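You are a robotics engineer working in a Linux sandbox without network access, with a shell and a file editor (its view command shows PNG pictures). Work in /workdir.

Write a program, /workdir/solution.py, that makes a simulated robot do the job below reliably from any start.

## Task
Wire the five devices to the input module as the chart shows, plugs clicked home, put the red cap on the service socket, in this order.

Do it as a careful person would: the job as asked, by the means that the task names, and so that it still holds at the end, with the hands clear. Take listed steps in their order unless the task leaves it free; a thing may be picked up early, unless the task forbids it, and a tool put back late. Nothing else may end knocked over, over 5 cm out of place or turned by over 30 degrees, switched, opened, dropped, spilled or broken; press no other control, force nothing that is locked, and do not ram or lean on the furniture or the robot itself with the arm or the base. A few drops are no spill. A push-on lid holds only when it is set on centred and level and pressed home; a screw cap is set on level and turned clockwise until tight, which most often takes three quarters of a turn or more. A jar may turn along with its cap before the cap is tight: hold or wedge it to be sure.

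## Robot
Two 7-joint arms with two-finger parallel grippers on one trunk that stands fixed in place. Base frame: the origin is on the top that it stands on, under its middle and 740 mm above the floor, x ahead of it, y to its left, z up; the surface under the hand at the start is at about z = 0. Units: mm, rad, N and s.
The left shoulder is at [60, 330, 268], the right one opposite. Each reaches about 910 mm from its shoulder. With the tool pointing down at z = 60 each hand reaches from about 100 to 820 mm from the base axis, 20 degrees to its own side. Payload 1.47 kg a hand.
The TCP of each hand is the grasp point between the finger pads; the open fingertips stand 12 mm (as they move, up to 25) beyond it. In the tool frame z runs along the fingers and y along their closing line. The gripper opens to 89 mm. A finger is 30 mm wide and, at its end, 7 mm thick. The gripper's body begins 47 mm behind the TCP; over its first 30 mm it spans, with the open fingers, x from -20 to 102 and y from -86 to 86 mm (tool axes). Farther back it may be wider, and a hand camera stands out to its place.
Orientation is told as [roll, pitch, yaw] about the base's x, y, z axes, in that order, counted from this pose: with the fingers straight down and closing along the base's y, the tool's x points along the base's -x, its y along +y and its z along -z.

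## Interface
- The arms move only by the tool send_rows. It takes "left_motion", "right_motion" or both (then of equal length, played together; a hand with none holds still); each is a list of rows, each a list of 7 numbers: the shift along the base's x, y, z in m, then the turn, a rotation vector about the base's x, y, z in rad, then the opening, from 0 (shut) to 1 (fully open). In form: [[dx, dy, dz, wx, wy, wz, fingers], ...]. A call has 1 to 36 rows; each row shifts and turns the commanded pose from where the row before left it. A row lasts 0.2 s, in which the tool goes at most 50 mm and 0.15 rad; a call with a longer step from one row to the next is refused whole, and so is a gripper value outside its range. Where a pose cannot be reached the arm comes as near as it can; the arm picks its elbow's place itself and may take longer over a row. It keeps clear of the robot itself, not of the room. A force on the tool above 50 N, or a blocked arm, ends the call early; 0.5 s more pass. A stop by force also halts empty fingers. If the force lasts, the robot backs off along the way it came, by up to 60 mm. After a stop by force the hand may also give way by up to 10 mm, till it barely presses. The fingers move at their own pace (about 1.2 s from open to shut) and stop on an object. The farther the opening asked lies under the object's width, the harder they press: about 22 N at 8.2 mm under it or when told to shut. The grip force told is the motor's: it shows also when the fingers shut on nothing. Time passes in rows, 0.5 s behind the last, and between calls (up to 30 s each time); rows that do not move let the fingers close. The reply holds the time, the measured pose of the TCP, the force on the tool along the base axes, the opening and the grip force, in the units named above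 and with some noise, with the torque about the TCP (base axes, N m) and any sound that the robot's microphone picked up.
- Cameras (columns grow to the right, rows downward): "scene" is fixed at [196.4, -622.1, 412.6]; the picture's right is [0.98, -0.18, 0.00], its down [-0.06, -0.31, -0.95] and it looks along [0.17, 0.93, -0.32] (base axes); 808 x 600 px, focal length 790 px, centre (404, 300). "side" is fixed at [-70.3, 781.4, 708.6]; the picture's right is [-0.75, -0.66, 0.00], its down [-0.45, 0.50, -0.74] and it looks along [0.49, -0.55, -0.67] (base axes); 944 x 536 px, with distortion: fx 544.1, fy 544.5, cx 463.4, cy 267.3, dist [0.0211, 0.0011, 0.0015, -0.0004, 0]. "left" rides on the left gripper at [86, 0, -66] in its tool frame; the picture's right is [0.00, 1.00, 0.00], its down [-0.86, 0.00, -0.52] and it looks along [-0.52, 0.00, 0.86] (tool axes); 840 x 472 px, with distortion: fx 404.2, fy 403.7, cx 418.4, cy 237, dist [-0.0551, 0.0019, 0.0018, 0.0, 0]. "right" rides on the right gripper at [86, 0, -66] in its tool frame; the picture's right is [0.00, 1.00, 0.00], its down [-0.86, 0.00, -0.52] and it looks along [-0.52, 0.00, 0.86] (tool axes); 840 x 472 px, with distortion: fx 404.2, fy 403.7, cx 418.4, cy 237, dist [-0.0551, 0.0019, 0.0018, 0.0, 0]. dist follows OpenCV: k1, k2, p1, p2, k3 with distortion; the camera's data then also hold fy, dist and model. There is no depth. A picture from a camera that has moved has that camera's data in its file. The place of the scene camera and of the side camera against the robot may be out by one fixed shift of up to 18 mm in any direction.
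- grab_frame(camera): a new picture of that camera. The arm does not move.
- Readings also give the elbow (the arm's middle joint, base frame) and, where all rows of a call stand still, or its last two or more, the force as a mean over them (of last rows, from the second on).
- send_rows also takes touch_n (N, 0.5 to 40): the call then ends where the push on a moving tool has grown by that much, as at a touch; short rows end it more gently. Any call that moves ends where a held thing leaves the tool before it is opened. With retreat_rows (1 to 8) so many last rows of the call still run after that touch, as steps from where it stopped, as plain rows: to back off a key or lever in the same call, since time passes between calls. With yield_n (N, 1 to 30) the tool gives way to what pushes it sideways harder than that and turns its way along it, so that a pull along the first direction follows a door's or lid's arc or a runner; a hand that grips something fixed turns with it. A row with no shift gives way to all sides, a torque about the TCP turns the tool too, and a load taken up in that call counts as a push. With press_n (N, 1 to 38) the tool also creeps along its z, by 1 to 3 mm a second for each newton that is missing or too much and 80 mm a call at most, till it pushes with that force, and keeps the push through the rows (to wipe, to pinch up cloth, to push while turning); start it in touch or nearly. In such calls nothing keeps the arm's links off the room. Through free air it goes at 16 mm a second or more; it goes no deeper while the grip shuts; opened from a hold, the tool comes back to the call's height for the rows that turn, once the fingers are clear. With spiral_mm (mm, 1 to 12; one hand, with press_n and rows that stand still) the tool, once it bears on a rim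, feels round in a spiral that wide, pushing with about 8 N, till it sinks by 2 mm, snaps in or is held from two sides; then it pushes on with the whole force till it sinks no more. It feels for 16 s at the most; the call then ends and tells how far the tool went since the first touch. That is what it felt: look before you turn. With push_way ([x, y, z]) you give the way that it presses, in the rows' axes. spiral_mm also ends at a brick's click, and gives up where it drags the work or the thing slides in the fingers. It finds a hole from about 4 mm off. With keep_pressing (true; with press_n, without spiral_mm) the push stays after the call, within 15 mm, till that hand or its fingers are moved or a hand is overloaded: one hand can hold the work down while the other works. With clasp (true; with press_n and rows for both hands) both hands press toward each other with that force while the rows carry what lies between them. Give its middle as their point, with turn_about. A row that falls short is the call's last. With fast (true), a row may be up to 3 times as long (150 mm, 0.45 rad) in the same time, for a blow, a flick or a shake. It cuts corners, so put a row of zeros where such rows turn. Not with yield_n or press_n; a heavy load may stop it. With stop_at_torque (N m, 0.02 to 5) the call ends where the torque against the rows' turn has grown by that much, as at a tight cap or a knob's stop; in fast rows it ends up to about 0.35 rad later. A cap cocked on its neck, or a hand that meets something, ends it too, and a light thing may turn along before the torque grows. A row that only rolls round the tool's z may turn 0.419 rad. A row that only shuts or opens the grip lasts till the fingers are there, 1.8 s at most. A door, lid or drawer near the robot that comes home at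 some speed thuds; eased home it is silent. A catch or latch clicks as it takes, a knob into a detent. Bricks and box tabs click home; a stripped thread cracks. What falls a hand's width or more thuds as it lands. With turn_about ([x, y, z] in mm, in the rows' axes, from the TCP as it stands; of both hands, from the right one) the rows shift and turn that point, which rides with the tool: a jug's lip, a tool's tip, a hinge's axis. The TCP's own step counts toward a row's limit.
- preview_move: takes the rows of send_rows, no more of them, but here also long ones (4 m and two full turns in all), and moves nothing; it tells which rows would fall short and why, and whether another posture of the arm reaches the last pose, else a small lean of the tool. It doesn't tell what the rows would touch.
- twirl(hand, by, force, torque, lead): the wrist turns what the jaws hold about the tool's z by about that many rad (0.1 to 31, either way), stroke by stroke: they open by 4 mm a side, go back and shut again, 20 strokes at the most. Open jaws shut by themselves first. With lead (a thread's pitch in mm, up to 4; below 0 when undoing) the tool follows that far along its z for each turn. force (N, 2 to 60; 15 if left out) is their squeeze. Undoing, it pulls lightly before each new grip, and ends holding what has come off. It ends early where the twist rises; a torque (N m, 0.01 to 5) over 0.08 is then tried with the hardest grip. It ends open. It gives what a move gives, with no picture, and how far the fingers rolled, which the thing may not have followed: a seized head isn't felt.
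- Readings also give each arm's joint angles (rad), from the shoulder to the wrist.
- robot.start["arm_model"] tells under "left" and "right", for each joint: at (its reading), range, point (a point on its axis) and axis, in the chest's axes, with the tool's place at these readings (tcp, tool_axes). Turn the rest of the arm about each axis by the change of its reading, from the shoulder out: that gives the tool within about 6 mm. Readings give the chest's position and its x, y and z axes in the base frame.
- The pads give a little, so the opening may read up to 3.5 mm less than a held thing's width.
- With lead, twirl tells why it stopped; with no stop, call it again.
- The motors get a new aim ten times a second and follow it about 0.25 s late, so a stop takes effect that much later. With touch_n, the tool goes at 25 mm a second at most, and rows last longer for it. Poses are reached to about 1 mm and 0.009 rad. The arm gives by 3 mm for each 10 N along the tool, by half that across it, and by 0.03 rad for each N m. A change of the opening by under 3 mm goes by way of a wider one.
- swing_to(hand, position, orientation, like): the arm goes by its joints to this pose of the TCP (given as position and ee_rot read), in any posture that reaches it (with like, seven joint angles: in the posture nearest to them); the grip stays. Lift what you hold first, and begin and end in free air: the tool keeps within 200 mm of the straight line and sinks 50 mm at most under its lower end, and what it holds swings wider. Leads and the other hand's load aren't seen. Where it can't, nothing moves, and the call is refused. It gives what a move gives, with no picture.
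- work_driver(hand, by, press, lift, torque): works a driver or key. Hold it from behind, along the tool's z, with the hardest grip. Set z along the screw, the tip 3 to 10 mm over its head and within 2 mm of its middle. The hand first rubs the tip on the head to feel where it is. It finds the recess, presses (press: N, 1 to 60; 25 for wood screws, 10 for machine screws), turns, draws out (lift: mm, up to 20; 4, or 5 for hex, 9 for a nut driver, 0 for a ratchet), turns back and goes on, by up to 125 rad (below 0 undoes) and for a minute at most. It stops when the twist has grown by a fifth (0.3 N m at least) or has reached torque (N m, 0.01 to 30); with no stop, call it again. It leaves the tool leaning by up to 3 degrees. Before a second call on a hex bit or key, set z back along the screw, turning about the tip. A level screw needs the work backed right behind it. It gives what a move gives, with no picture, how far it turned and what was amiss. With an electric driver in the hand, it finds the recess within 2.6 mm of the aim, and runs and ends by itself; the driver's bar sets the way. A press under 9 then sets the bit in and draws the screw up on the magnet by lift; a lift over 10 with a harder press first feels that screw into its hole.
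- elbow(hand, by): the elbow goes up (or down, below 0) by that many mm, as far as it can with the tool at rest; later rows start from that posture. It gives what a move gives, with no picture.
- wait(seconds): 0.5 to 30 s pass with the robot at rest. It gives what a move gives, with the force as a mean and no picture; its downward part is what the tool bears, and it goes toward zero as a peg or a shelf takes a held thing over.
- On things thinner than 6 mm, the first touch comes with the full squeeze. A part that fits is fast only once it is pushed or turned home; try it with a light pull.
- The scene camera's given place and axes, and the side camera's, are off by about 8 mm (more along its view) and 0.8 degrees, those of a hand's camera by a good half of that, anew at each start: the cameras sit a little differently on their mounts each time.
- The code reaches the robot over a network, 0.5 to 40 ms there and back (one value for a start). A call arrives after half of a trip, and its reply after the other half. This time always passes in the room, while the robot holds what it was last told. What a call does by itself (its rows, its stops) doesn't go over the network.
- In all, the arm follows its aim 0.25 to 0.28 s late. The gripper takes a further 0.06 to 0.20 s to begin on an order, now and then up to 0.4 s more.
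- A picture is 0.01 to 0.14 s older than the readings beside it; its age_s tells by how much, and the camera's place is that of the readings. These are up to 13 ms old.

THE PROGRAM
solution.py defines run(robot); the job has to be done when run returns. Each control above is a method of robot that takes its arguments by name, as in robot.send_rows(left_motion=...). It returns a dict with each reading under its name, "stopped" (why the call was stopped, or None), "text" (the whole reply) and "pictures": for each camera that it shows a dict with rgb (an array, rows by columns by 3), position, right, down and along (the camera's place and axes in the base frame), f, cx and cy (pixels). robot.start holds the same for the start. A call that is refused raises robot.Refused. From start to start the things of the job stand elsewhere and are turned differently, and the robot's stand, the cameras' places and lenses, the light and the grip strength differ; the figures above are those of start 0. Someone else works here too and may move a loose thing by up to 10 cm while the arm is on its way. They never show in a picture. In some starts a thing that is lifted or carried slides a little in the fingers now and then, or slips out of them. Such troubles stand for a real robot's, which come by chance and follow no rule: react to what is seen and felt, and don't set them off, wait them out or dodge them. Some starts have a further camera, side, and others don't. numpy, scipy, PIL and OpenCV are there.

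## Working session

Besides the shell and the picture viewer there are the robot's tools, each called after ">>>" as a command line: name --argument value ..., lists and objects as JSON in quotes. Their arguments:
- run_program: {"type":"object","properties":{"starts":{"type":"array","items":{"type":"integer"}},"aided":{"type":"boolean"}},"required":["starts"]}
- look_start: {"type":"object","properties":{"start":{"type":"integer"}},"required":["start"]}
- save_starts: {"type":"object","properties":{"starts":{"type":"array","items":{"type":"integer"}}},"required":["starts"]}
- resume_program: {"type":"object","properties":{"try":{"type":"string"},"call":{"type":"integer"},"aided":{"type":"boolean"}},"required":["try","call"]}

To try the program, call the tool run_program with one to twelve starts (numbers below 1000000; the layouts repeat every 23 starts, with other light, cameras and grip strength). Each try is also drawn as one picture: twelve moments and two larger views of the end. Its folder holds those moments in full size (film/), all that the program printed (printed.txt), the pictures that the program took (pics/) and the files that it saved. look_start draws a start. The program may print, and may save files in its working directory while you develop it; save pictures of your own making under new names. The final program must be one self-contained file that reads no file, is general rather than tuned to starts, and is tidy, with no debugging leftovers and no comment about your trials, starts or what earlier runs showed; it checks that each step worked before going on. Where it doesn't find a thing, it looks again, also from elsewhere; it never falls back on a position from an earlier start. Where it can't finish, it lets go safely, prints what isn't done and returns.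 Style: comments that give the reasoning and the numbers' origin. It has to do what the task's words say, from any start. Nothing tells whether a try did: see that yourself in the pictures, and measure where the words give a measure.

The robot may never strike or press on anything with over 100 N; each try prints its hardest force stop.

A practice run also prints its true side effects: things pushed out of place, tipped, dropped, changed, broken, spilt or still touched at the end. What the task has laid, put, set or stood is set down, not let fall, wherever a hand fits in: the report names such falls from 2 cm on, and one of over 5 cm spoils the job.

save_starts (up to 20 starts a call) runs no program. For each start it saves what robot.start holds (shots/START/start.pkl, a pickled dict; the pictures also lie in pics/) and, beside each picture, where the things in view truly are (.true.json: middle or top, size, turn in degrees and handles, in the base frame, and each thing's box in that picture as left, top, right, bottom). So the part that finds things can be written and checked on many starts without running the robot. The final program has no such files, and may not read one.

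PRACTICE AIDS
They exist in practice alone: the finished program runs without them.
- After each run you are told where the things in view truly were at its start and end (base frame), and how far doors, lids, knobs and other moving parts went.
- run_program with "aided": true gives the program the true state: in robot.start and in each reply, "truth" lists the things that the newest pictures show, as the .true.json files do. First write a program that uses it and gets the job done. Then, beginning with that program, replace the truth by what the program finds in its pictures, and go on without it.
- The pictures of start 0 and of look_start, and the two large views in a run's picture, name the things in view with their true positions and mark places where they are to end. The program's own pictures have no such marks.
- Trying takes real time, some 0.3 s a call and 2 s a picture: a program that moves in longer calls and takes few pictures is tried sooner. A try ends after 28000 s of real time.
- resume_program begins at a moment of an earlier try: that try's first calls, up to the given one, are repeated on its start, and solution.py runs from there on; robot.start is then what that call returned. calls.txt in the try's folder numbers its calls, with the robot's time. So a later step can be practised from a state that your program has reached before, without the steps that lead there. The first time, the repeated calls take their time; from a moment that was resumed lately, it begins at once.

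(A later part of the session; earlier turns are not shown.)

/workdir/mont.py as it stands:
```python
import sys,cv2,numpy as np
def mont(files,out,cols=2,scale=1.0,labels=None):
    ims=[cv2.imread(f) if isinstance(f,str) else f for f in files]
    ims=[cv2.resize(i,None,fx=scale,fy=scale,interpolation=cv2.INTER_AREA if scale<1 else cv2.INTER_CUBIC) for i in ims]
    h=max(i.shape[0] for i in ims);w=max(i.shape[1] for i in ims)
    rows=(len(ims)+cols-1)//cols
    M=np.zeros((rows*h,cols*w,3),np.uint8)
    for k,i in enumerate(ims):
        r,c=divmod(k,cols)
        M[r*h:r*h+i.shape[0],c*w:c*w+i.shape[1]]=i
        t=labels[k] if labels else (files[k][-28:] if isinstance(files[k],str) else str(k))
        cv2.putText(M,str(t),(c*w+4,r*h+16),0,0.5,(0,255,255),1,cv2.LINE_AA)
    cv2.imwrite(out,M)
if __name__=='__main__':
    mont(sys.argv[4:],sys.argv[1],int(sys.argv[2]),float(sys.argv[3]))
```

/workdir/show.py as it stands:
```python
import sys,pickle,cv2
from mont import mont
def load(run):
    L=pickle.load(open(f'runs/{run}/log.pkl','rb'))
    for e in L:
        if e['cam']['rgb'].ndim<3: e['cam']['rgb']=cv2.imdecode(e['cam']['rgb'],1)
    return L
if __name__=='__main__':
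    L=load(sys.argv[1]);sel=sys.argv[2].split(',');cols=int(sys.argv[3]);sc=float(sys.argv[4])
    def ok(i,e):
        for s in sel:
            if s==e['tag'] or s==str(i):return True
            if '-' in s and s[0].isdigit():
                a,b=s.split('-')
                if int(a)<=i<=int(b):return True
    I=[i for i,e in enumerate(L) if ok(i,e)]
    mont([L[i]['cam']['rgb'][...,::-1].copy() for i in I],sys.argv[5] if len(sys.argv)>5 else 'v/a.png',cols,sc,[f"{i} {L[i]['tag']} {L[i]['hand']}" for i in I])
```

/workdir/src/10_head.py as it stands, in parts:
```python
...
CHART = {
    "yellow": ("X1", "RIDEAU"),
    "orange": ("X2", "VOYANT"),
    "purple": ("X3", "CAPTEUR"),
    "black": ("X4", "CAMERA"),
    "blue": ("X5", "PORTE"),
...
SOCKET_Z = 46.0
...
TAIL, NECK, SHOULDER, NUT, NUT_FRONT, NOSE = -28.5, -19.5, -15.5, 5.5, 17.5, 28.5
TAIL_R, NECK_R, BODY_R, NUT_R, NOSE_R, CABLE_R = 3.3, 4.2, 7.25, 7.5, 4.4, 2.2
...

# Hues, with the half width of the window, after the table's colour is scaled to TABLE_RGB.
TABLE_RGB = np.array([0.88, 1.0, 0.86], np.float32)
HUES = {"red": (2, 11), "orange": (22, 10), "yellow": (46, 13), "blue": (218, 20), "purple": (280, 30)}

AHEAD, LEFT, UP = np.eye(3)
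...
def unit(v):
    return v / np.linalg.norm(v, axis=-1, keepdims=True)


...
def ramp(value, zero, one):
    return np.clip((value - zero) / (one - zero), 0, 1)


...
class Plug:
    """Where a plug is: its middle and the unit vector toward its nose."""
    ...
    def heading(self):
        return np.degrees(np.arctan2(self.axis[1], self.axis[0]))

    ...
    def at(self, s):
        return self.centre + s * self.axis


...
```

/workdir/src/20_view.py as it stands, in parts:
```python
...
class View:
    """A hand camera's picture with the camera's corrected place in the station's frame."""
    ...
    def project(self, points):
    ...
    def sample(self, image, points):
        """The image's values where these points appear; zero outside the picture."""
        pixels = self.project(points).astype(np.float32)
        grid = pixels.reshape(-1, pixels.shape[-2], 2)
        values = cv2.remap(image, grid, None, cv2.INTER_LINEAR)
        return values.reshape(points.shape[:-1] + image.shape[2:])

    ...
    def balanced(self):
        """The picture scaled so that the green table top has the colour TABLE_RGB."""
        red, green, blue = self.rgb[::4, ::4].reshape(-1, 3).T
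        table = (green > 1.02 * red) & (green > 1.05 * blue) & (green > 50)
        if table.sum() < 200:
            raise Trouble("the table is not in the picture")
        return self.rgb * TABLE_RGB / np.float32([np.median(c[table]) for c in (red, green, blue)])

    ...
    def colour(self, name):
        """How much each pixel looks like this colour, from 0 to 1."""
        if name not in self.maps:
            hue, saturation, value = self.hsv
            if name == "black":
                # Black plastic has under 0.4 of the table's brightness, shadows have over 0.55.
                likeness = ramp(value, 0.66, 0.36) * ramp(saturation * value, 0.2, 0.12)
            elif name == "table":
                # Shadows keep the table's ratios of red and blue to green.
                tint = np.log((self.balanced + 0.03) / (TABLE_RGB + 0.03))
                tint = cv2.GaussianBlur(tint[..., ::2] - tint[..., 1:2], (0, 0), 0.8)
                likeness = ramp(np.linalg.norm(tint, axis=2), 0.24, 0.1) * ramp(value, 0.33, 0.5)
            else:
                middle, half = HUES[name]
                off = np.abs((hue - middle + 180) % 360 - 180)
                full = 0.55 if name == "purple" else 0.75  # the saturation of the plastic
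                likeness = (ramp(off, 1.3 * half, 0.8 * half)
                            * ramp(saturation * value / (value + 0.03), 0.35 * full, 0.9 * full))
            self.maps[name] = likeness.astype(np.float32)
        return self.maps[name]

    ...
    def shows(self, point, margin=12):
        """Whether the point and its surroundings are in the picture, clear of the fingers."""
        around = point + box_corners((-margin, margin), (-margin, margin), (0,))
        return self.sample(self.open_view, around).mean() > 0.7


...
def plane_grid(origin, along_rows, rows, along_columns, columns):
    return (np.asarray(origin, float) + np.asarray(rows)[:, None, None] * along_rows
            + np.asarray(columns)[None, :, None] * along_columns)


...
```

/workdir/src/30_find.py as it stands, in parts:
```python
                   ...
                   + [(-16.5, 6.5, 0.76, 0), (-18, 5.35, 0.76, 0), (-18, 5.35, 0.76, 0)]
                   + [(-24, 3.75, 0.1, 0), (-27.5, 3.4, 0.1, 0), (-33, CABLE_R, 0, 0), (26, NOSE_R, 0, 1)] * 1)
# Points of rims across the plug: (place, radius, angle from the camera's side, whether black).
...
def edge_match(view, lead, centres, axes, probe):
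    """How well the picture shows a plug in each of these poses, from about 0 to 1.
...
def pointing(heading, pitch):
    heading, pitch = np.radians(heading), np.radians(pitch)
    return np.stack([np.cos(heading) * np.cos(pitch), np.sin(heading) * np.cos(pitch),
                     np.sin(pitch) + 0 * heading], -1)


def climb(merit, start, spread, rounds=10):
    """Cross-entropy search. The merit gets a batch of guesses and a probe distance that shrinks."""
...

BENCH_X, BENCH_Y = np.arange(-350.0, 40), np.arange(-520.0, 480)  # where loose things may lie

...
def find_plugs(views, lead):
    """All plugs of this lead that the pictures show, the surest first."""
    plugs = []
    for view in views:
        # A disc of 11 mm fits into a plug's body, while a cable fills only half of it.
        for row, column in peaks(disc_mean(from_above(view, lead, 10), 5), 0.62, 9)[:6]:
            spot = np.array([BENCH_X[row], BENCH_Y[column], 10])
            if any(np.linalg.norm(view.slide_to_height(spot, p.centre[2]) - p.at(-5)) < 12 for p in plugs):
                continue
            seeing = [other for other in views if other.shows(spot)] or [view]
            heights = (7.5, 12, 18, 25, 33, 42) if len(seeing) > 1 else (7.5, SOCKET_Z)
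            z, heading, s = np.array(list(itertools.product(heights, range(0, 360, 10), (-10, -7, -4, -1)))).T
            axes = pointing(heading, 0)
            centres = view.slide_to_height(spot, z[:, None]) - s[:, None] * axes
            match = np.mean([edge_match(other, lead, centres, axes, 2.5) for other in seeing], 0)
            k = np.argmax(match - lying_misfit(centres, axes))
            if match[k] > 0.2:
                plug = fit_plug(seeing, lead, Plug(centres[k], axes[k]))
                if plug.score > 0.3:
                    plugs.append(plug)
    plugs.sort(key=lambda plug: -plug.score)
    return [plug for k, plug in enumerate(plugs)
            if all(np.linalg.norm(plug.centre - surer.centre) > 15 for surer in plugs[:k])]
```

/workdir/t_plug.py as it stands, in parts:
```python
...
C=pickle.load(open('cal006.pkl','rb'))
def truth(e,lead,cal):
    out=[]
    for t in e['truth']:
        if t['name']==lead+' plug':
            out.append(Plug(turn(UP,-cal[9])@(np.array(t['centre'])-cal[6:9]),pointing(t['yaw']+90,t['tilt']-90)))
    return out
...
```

```bash
cd /workdir && cat > t_map.py <<'EOF'
from t_plug import *
ims=[]
for r,i in (('006_start1',10),('006_start10',16),('006_start17',10),('006_start0',10)):
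    e=load(r)[i];v=View(e['cam'],e['opening'],C[r,e['hand']])
    ims.append((v.balanced[...,::-1]*170).clip(0,255).astype(np.uint8))
    m=np.full(v.rgb.shape,0,np.float32)
    for n,c in dict(yellow=(0,255,255),orange=(0,128,255),purple=(255,0,200),blue=(255,100,0),black=(255,255,255),red=(0,0,255),table=(0,60,0)).items():m+=v.colour(n)[...,None]*np.float32(c)
    ims.append(m.clip(0,255).astype(np.uint8))
mont(ims,'v/a.png',2)
EOF
python3 t_map.py
```

```text
(no output)
```

View /workdir/v/a.png

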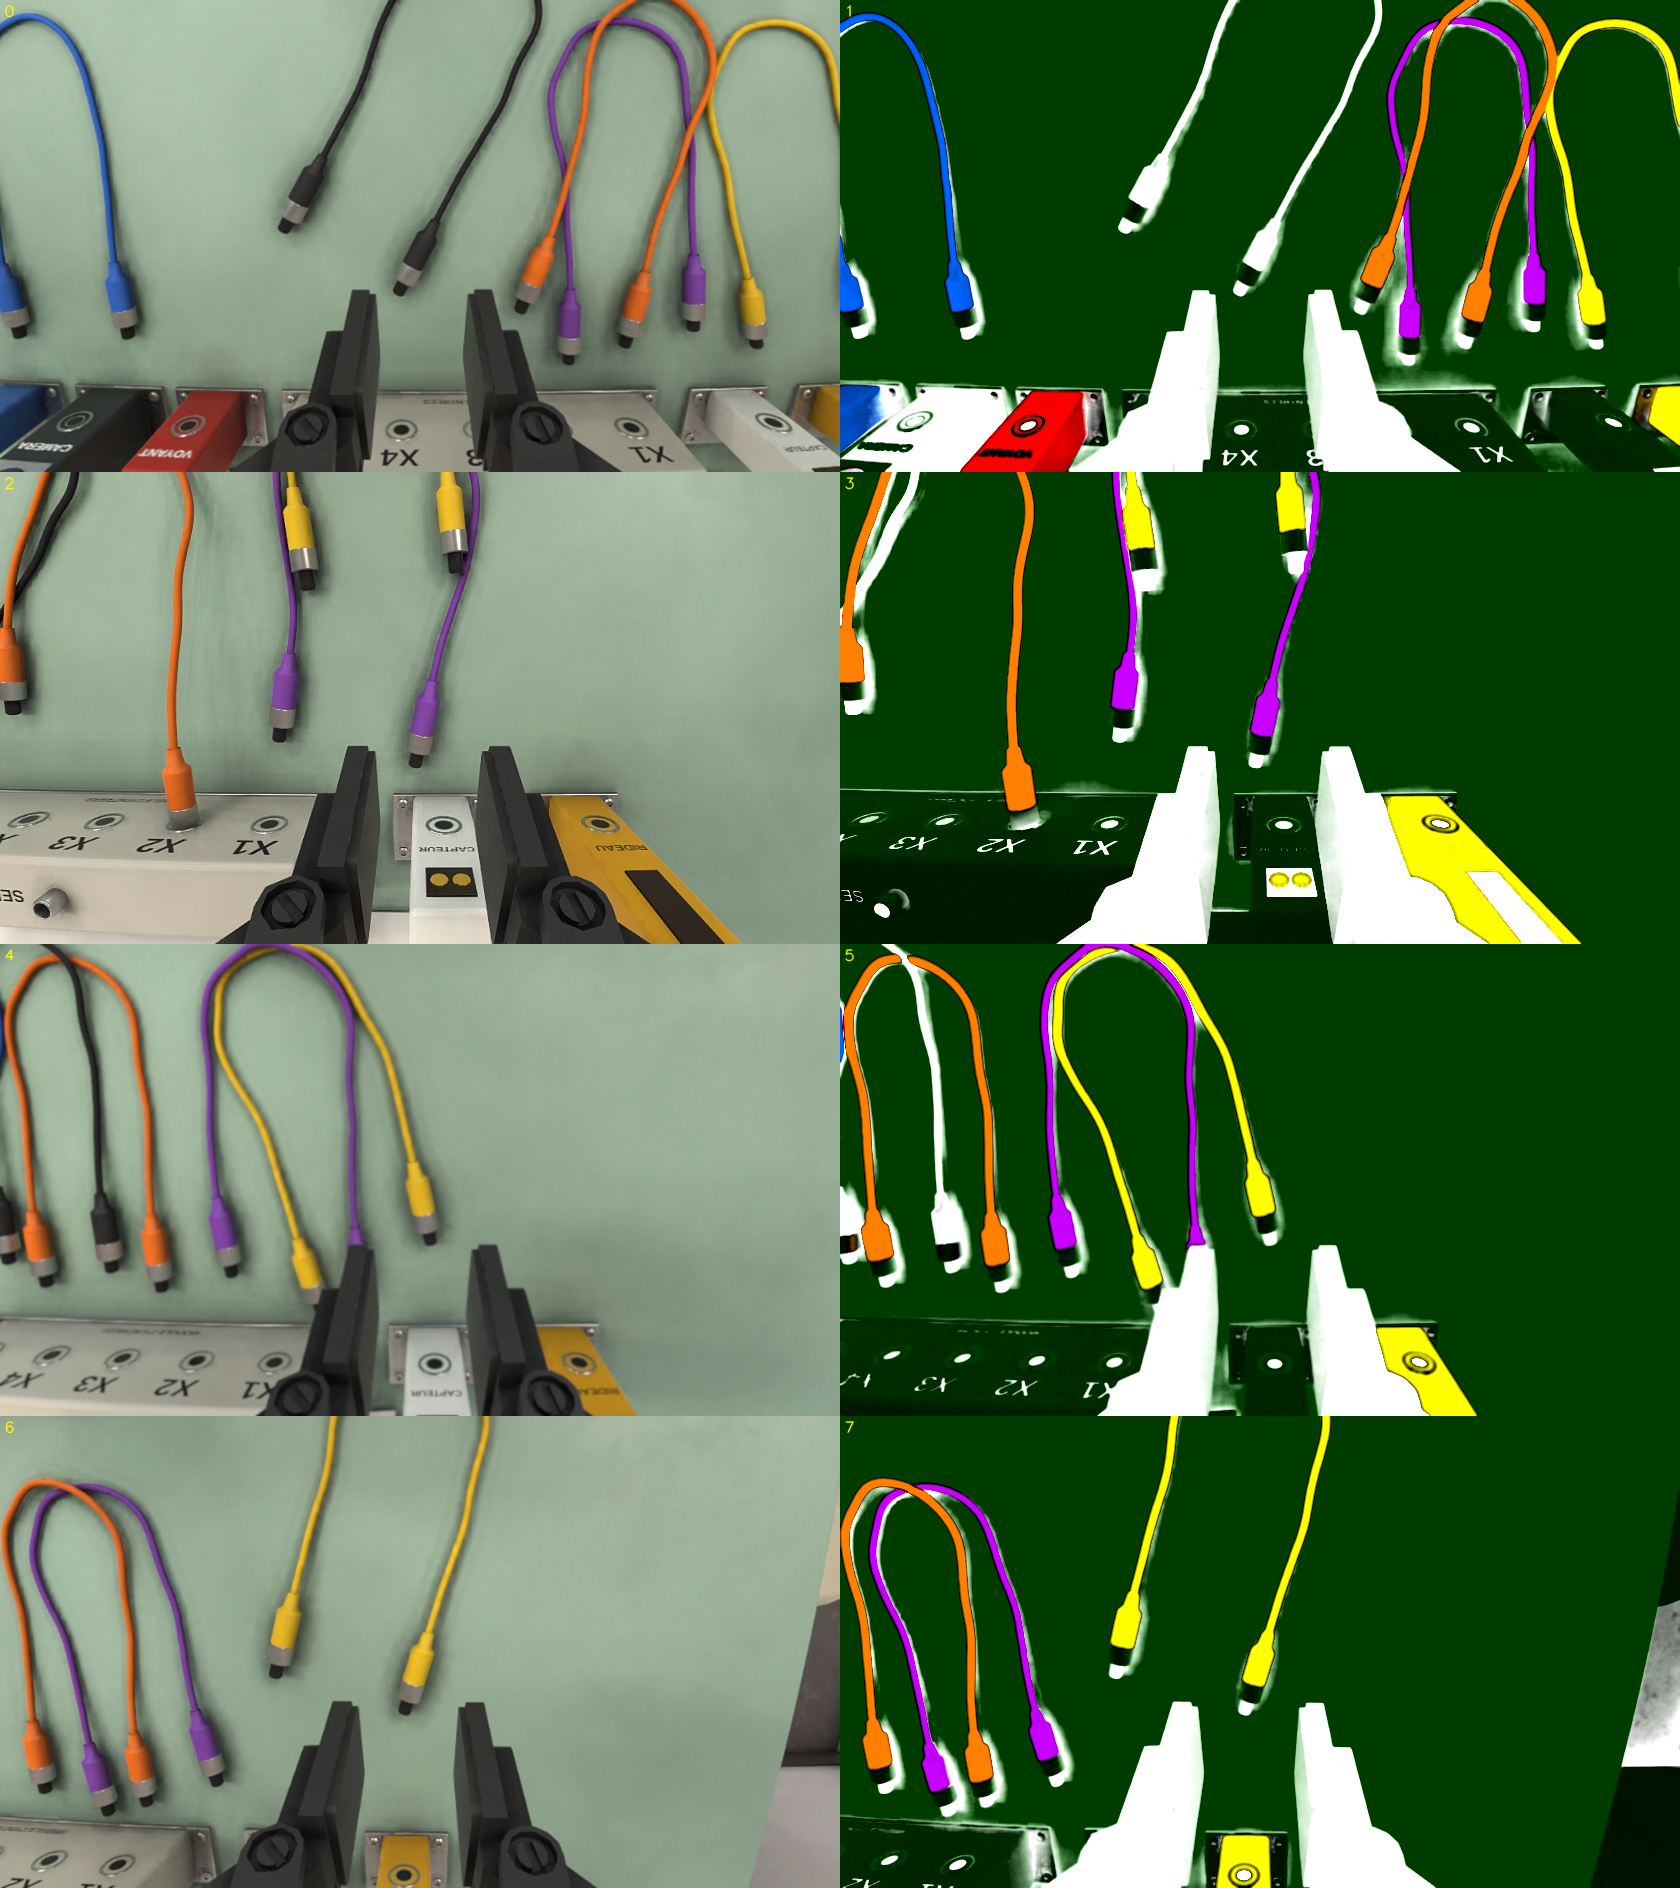

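```bash
cd /workdir && python3 - <<'EOF'
s=open('src/10_head.py').read()
s=s.replace('''# Hues, with the half width of the window, after the table's colour is scaled to TABLE_RGB.''','''# Colours, after the table's is scaled to TABLE_RGB: the hue, how far it may stray, and the
# saturation of a pixel that is half plastic and half table, which is where an edge lies.''')
s=s.replace('''HUES = {"red": (2, 11), "orange": (22, 10), "yellow": (46, 13), "blue": (218, 20), "purple": (280, 30)}''','''HUES = {"red": (2, 11, 0.5), "orange": (22, 11, 0.56), "yellow": (46, 13, 0.58),
        "blue": (218, 20, 0.44), "purple": (280, 30, 0.3)}''')
open('src/10_head.py','w').write(s)
s=open('src/20_view.py').read()
a=s.index('            if name == "black":');b=s.index('            self.maps[name] = likeness')
s=s[:a]+'''            if name == "black":
                # Black plastic has about 0.3 of the table's brightness. Shadows can be nearly as
                # dark, but keep the table's excess of green, 0.13.
                red, green, blue = cv2.split(cv2.GaussianBlur(self.balanced, (0, 0), 0.8))
                greenness = (green - (red + blue) / 2) / (green + 0.05)
                likeness = (ramp(value, 0.8, 0.36) * ramp(greenness, 0.11, 0.055)
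                            * ramp(saturation * value, 0.17, 0.1))
            else:
                middle, stray, edge = HUES[name]
                off = np.abs((hue - middle + 180) % 360 - 180)
                likeness = (ramp(off, 1.3 * stray, 0.8 * stray)
                            * ramp(saturation * value / (value + 0.02), edge - 0.19, edge + 0.19))
'''+s[b:]
open('src/20_view.py','w').write(s)
s=open('src/30_find.py').read()
s=s.replace("else (7.5, SOCKET_Z)","else (7.5,)").replace("(26, NOSE_R, 0, 1)] * 1)","(26, NOSE_R, 0, 1)])")
s=s.replace('''BENCH_X, BENCH_Y =''','''def fit_held_plug(view, lead, expected):
    """The pose of the plug between the pads, which may have pitched and slid since the grasp.

    The pads fix its side and heading. One picture tells little of its distance from the camera,
    so of the poses that look alike the one that has slid least is taken.
    """
    across = view.tool_axes[:, 1]
    up = np.cross(expected.axis, across) * np.sign(np.cross(expected.axis, across)[2])
    frame = np.array([expected.axis, across, up])

    def poses(changes):
        return expected.centre + changes[:, :3] @ frame, pointing(changes[:, 3], changes[:, 4]) @ frame

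    def merit(changes, probe):
        slide = np.sqrt(1 + changes[:, 0] ** 2 + 4 * changes[:, 2] ** 2)
        return edge_match(view, lead, *poses(changes), probe) - 0.004 * slide

    starts = [(ahead, 0, 0, 0, pitch) for ahead in (-6, 0, 6) for pitch in (-12, 0, 12)]
    found = np.array([climb(merit, start, (2.5, 0.6, 1.5, 1, 5)) for start in starts])
    centre, axis = poses(found[[merit(found, 0.8).argmax()]])
    return Plug(centre[0], axis[0], edge_match(view, lead, centre, axis, 1.0)[0])


BENCH_X, BENCH_Y =''')
open('src/30_find.py','w').write(s)
EOF
cat > t_plug2.py <<'EOF'
from t_plug import *
def draw(v,p,col,im):
    for s,r in ((TAIL,TAIL_R),(NECK,NECK_R),(SHOULDER,BODY_R),(NUT,NUT_R),(NUT_FRONT,NUT_R),(NOSE,NOSE_R)):
        n=unit(np.cross(p.axis,UP));u=np.cross(n,p.axis);a=np.radians(np.arange(-110,111,10))[:,None]
        q=v.project(p.at(s)+r*(np.cos(a)*u+np.sin(a)*n))
        cv2.polylines(im,[((q+.5)*3*16-8).astype(np.int32)],False,col,1,cv2.LINE_AA,4)
if __name__=='__main__':
  ims=[];lab=[]
  for r in sys.argv[1:]:
    L=load(r)
    for i,e in enumerate(L):
        cal=C[r,e['hand']]
        if e['tag'] not in('hover','carried'):continue
        v=View(e['cam'],e['opening'],cal);g=v.tcp+v.tool_axes[:,2]*(21 if e['tag']=='carried' else 43)
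        ts=[(np.linalg.norm(t.centre-g),lead,t) for lead in CHART for t in truth(e,lead,cal)]
        d,lead,t=min(ts,key=lambda q:q[0])
        if d>20:continue
        if e['tag']=='hover':
            v0=View(L[i-1]['cam'],L[i-1]['opening'],cal);t0=time.time()
            ps=find_plugs([v0,v],lead)
            if not ps:print(r,i,'none');continue
            p=min(ps,key=lambda p:np.linalg.norm(p.centre-t.centre))
            s=f"{r[9:]:2s} {i} {lead:6s} {p.centre-t.centre} {p.heading-t.heading:.1f} {p.pitch-t.pitch:.1f} ({t.pitch:.0f}) s{p.score:.2f}"
            if L[i+2]['tag']!='carried' or L[i+2]['opening']<10:print(s)
        elif e['opening']>10:
            vg=View(L[i-1]['cam'],15,cal);M=v.tool_axes@vg.tool_axes.T
            c=p.centre-vg.tool_axes[:,1]*((p.centre-vg.tcp)@vg.tool_axes[:,1])
            ex=Plug(v.tcp+M@(c-vg.tcp),M@p.axis);t0=time.time()
            q=fit_held_plug(v,lead,ex)
            print(s,'| exp',ex.at(NOSE)-t.at(NOSE),f'{ex.pitch-t.pitch:.1f}','fit',q.at(NOSE)-t.at(NOSE),f'{q.pitch-t.pitch:.1f} ({t.pitch:.0f}) s{q.score:.2f}')
            im=cv2.resize((v.balanced[...,::-1]**.7*190).clip(0,255).astype(np.uint8),None,fx=3,fy=3,interpolation=cv2.INTER_CUBIC);draw(v,q,(0,255,0),im);ims.append(im[720:1380,1130:1390]);lab.append(f'{r[9:]} {i}')
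  mont(ims,'v/a.png',9,.8,lab)
EOF
python3 t_plug2.py 006_start0 006_start1 006_start10 006_start17 2>&1 | cut -c1-170
```

```text
0  11 yellow [ 0.1 -0.2  0. ] -0.1 -2.3 (0) s0.86
0  15 yellow [0.3 0.1 0. ] 0.3 -2.6 (0) s0.85 | exp [ 0.6 -0.7 -1.3] -2.1 fit [1.1 2.4 4.1] 10.4 (0) s0.51
1  11 black  [0.5 0.3 1.3] 0.4 -4.2 (0) s0.83 | exp [ 0.   0.  -0.9] -4.2 fit [ 2.7 -0.6  6. ] 14.0 (0) s0.47
1  17 black  [-0.4 -0.2  0.5] -0.4 4.9 (0) s0.84 | exp [-0.3  0.3  3.1] 5.2 fit [ 0.4 -0.6  8.1] 16.4 (0) s0.46
1  23 purple [ 0.6 -0.4 -0.2] 0.1 -1.8 (0) s0.82 | exp [ 0.5 -0.3 -1.4] -1.4 fit [ 1.6 -0.7  4.1] 12.3 (0) s0.44
1  29 orange [-0.2  0.4  0.3] 0.3 -2.6 (0) s0.86 | exp [ 0.1  0.2 -0.4] -2.9 fit [-0.8 -1.1  5.7] 9.7 (0) s0.50
1  35 yellow [ 0.1 -0.3  0.1] 0.3 -2.1 (0) s0.84 | exp [ 0.1 -0.4 -1. ] -2.4 fit [ 3.  -0.7  4.7] 13.8 (0) s0.52
1  41 blue   [-1.5  0.5  0.1] 0.3 -1.4 (0) s0.84 | exp [-1.4  0.7 -0.1] -1.8 fit [-0.8 -1.4  6.9] 14.3 (0) s0.58
1  47 orange [-1.6  0.   0.9] -0.2 -2.8 (0) s0.88 | exp [-5.5  1.  -0.5] -3.4 fit [-1.1  1.3  7.6] 15.3 (1) s0.51
1  53 purple [-0.3 -0.4 -0.1] -0.4 -1.5 (0) s0.72
1  57 yellow [-0.1 -0.6  0. ] 0.1 -1.6 (0) s0.86 | exp [-0.  -0.2 -0.7] -1.6 fit [-0.6  3.1  4.1] 8.3 (0) s0.51
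1  63 blue   [-3.1 -1.8  1.8] -3.0 -5.1 (0) s0.61
1  65 blue   [-1.8  0.5  0.5] -1.3 0.2 (0) s0.83 | exp [-3.   2.2 -4.6] -7.7 fit [1.5 2.2 3.7] 10.7 (7) s0.50
1  71 blue   [-1.2 -0.  -0. ] -2.4 0.5 (-13) s0.72 | exp [-1.2 -1.5  1. ] 1.1 fit [-4.4  0.1 -0.3] -1.5 (-14) s0.37
1  77 blue   [-0.6 -0.3  0.7] -4.6 -0.0 (-15) s0.72 | exp [-1.8 -3.3  0.3] -3.7 fit [-5.6 -1.1  5. ] 3.8 (-11) s0.33
10 11 orange [-0.5  0.5  0.4] 0.3 -2.1 (0) s0.89 | exp [-0.2  1.1 -0.4] -2.0 fit [-1.4  0.7  6. ] 10.6 (0) s0.48
10 17 purple [0.5 1.2 0.1] -0.1 -1.9 (0) s0.89 | exp [ 0.4  0.4 -0.3] -1.4 fit [ 2.8 -0.2  9.1] 22.9 (0) s0.48
10 23 purple [-0.2  0.3  0.5] 0.1 -1.8 (0) s0.89 | exp [-0.3  0.2 -0.7] -1.7 fit [-0.3 -0.4  5.9] 11.4 (0) s0.46
10 29 yellow [-0.7  0.2  0.5] 0.0 -1.4 (0) s0.91 | exp [0.1 0.3 0.3] -1.2 fit [0.7 3.1 4.6] 9.0 (0) s0.49
10 35 blue   [-0.1 -1.3  0.1] 0.6 -1.0 (0) s0.86 | exp [-0.  -0.3 -0.1] -0.6 fit [-0.5 -0.2  5. ] 10.2 (-1) s0.54
10 41 black  [ 0.7 -0.2  0.5] 0.0 -3.0 (0) s0.82 | exp [ 0.1 -0.4 -1.4] -3.0 fit [ 0.9 -0.4  8.2] 17.4 (0) s0.44
10 47 orange [ 1.5 -2.5 -1.1] -0.2 -1.5 (0) s0.85
10 49 orange [ 2.  -3.  -2.6] 0.5 -0.4 (0) s0.88
10 51 orange [ 1.9 -1.6 -1.5] -0.3 -1.8 (0) s0.86 | exp [ 1.   0.4 -4.3] -5.3 fit [ 4.1 -0.3  6.8] 19.7 (4) s0.55
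10 57 black  [ 0.9 -1.4 -0.2] -0.0 3.1 (0) s0.83 | exp [ 0.7 -0.3  1.3] 3.1 fit [ 1.  -1.7  6.1] 12.3 (0) s0.44
10 63 blue   [ 1.  -1.  -0.2] 0.5 4.6 (0) s0.86 | exp [ 1.4 -0.3  2.5] 4.8 fit [0.1 0.7 4.8] 9.7 (-1) s0.42
17 11 yellow [-1.4 -1.2  0.6] 0.0 -2.9 (0) s0.83 | exp [-1.8 -0.7 -1. ] -2.7 fit [3.1 1.1 5.1] 14.6 (0) s0.49
17 11 yellow [-1.4 -1.2  0.6] 0.0 -2.9 (0) s0.83 | exp [-245.1   83.8   -2.8] -3.6 fit [-245.5   84.    -5.3] -8.6 (1) s0.00
17 23 blue   [-0.7 -0.7 -0.6] -0.0 -1.6 (0) s0.85 | exp [ 0.2 -0.3 -0.6] -1.2 fit [ 7.9 -2.1  5.4] 23.3 (0) s0.52
17 29 blue   [-0.5 -0.6 -0.4] 0.4 -1.9 (0) s0.84 | exp [-0.4 -0.1 -0.7] -2.0 fit [ 5.7 -1.8  4.8] 18.2 (0) s0.55
17 35 blue   [-0.4 -1.3 -0.3] -0.1 -2.5 (0) s0.88 | exp [-0.2 -0.8 -1.2] -2.5 fit [ 7.7 -2.7  7.1] 27.9 (0) s0.52
17 35 blue   [-0.4 -1.3 -0.3] -0.1 -2.5 (0) s0.88 | exp [-15.3  -1.   -0.9] -2.5 fit [ 1.9 -2.3  5.8] 15.3 (0) s0.52
17 47 blue   [-0.6 -0.7  0.4] 0.2 -2.3 (0) s0.87 | exp [-1.1 -0.8 -1.1] -2.5 fit [-0.1 -0.8 -0.1] 1.2 (0) s0.40
```

View /workdir/v/a.png

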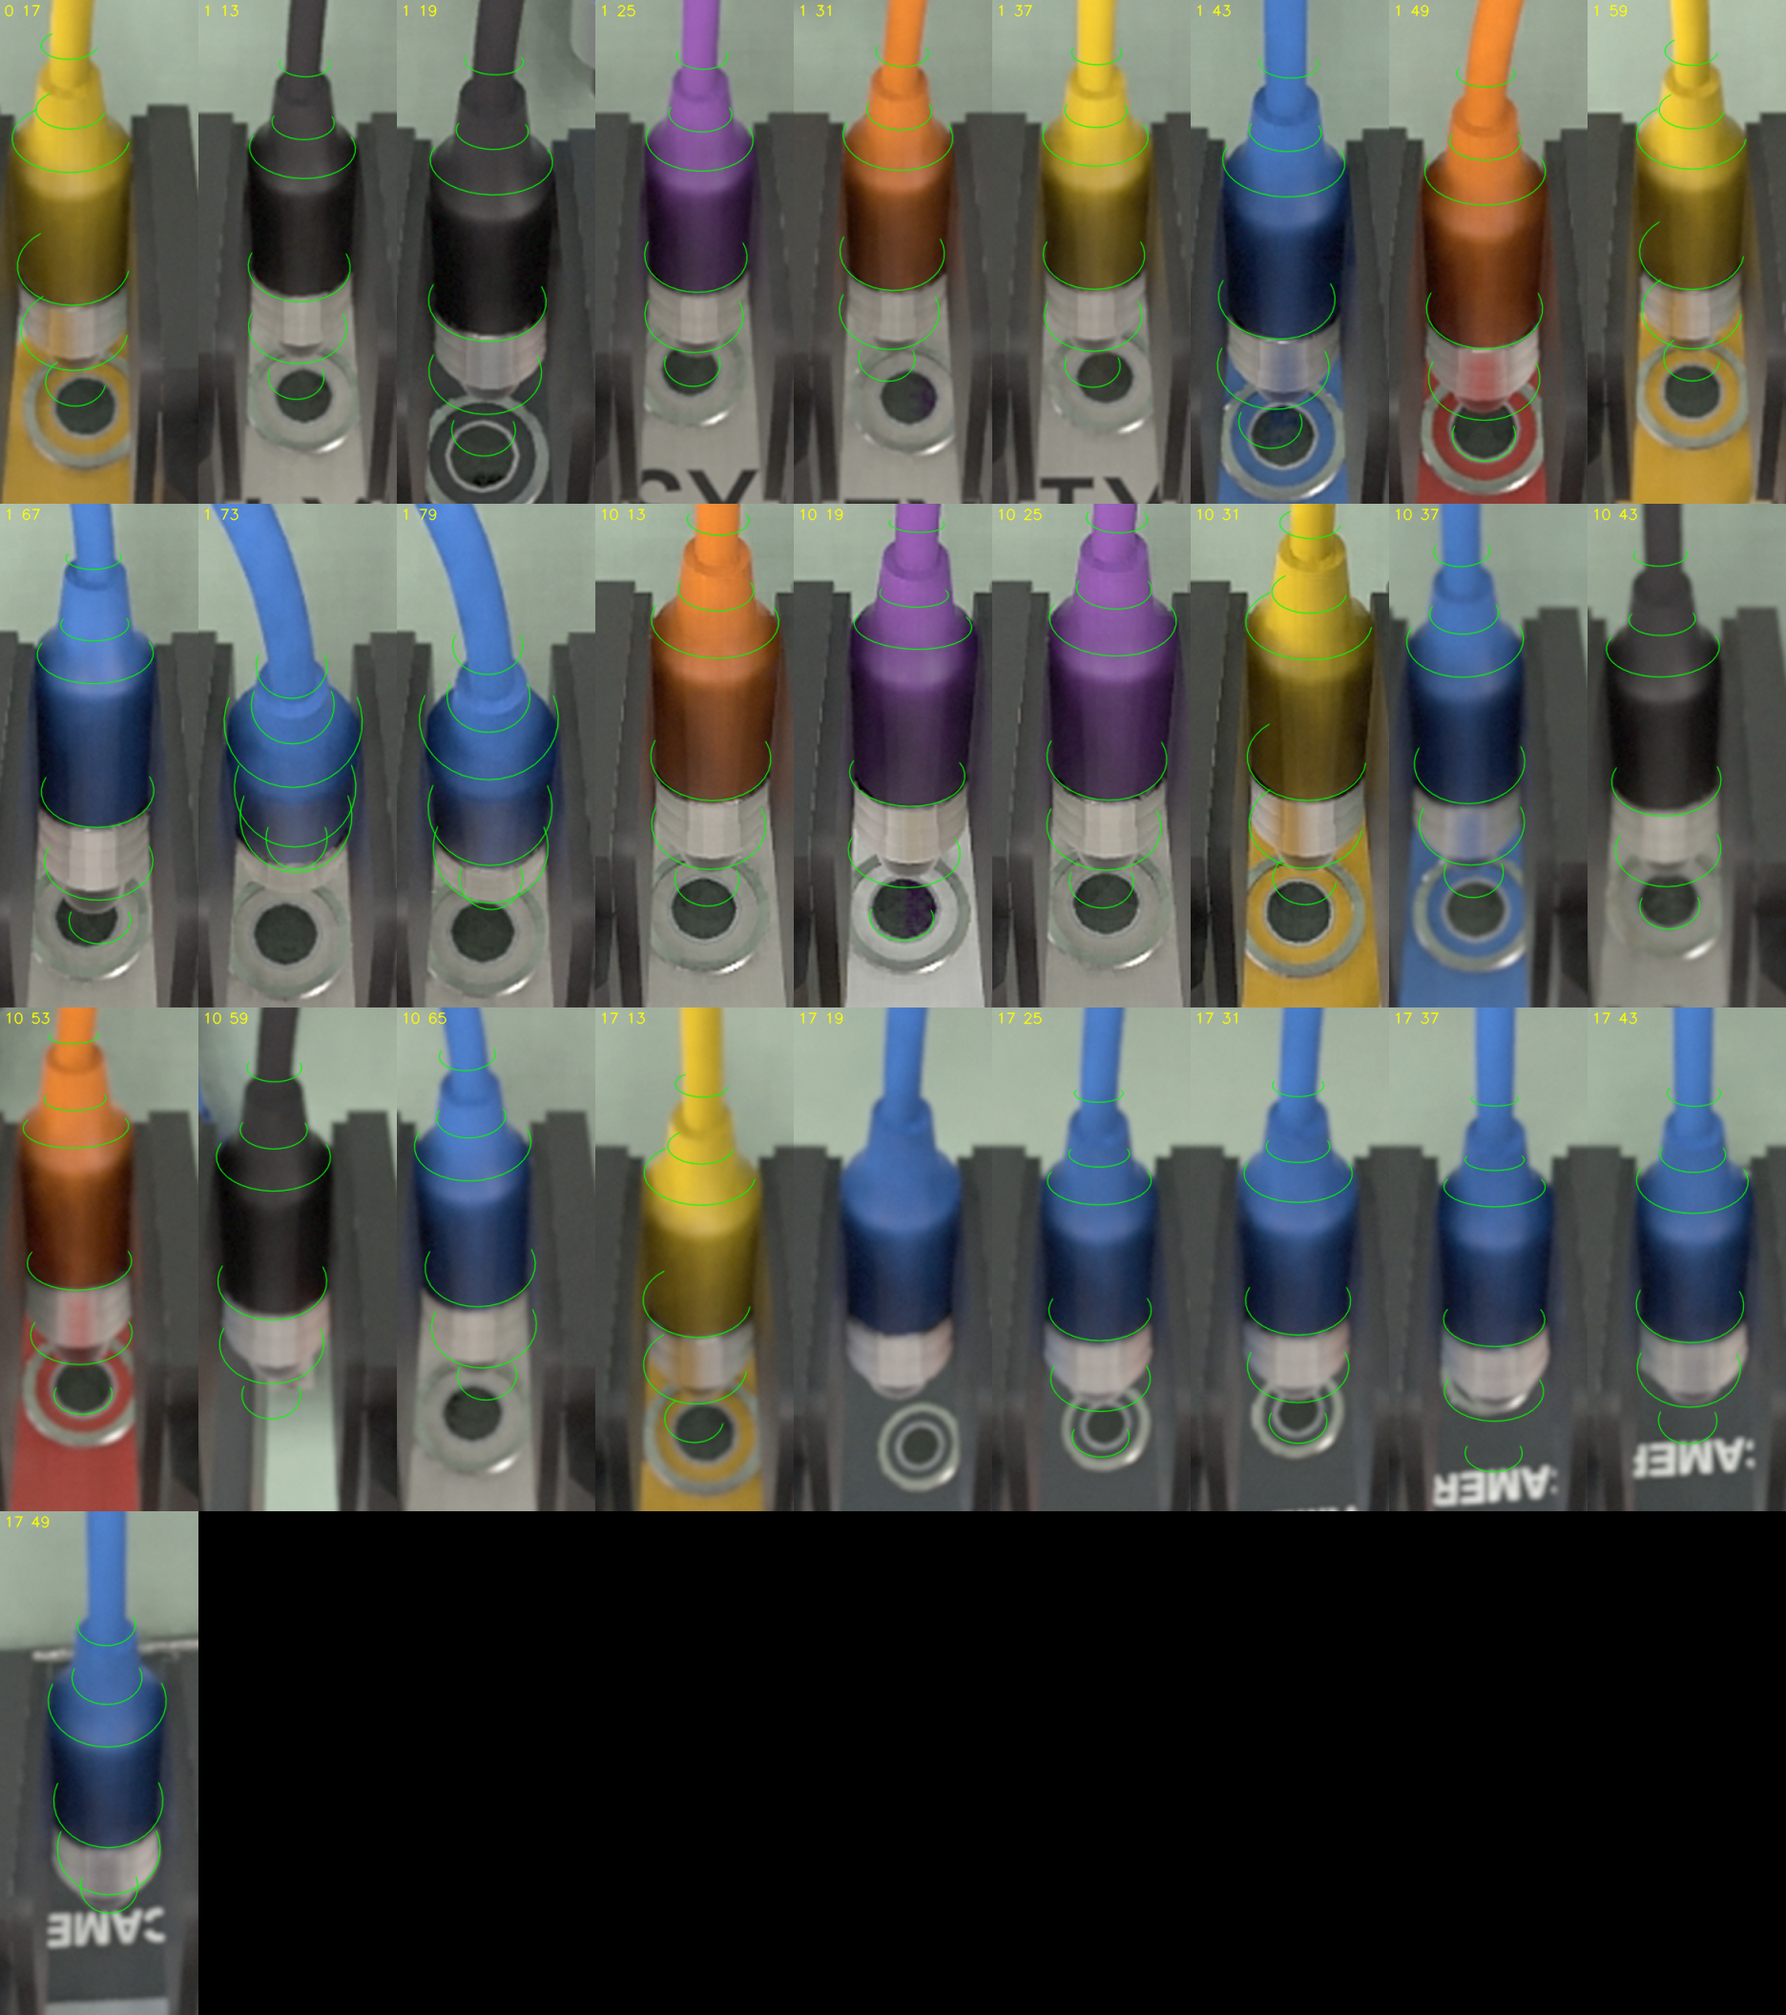

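```bash
cd /workdir && cat > t_prof.py <<'EOF'
from t_plug2 import *
# rectified colour maps round true plugs, averaged, to read the profile off
acc=[];accb=[];accg=[]
for r in ('006_start1','006_start10','006_start0'):
    L=load(r)
    for i,e in enumerate(L):
        if e['tag'] not in('over','hover'):continue
        cal=C[r,e['hand']];v=View(e['cam'],e['opening'],cal)
        for lead in ('orange','purple','blue','yellow'):
            for t in truth(e,lead,cal):
                w=unit(v.eye-t.centre)
                if t.centre[2]<10 and abs(w@t.axis)<0.22 and v.shows(t.centre,25) and abs(t.pitch)<1:
                    g=Plug(t.centre,t.axis)
                    def m(q,probe):return edge_match(v,lead,t.centre+q[:,:2]@np.eye(3)[:2],pointing(q[:,2],0),probe)
                    q=climb(m,[0,0,t.heading],(1,1,1));g=Plug(t.centre+[*q[:2],0],pointing(q[2],0))
                    n=unit(np.cross(g.axis,w));G=plane_grid(g.centre,n,np.arange(-12,12.01,.1),g.axis,np.arange(-40,35.01,.1))
                    acc.append(v.sample(v.colour(lead),G));accb.append(v.sample(v.colour('black'),G));accg.append(v.sample(v.balanced,G))
A=np.median(acc,0);B=np.median(accb,0);print(len(acc))
for s in (-36,-32,-30,-29,-28,-27,-24,-21,-20,-19,-18,-17,-16,-15,-14,-10,-5,0,3,4,5,6):print(s,round(A[:,int((s+40)*10)].sum()*.05,2),end='; ')
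print();print([(s,round(float(B[:,int((s+40)*10)].sum()*.05),2)) for s in (17,18,19,20,22,24,26,27,28,29)])
im=(np.median(accg,0)[...,::-1]*170).clip(0,255).astype(np.uint8)
for s in range(-35,35,5):cv2.line(im,((s+40)*10,0),((s+40)*10,20),(0,0,255),1);cv2.putText(im,str(s),((s+40)*10,32),0,.4,(0,0,0))
mont([im],'v/a.png',1,1.5)
EOF
python3 t_prof.py
```

```text
35
-36 1.91; -32 1.92; -30 2.0; -29 2.23; -28 2.65; -27 3.11; -24 3.55; -21 3.89; -20 4.16; -19 4.55; -18 5.19; -17 5.95; -16 6.59; -15 6.91; -14 6.99; -10 7.04; -5 7.05; 0 7.05; 3 7.02; 4 6.5; 5 2.36; 6 0.04; 
[(17, 2.18), (18, 3.7), (19, 3.63), (20, 3.95), (22, 3.9), (24, 3.83), (26, 3.86), (27, 3.45), (28, 2.18), (29, 0.29)]
```

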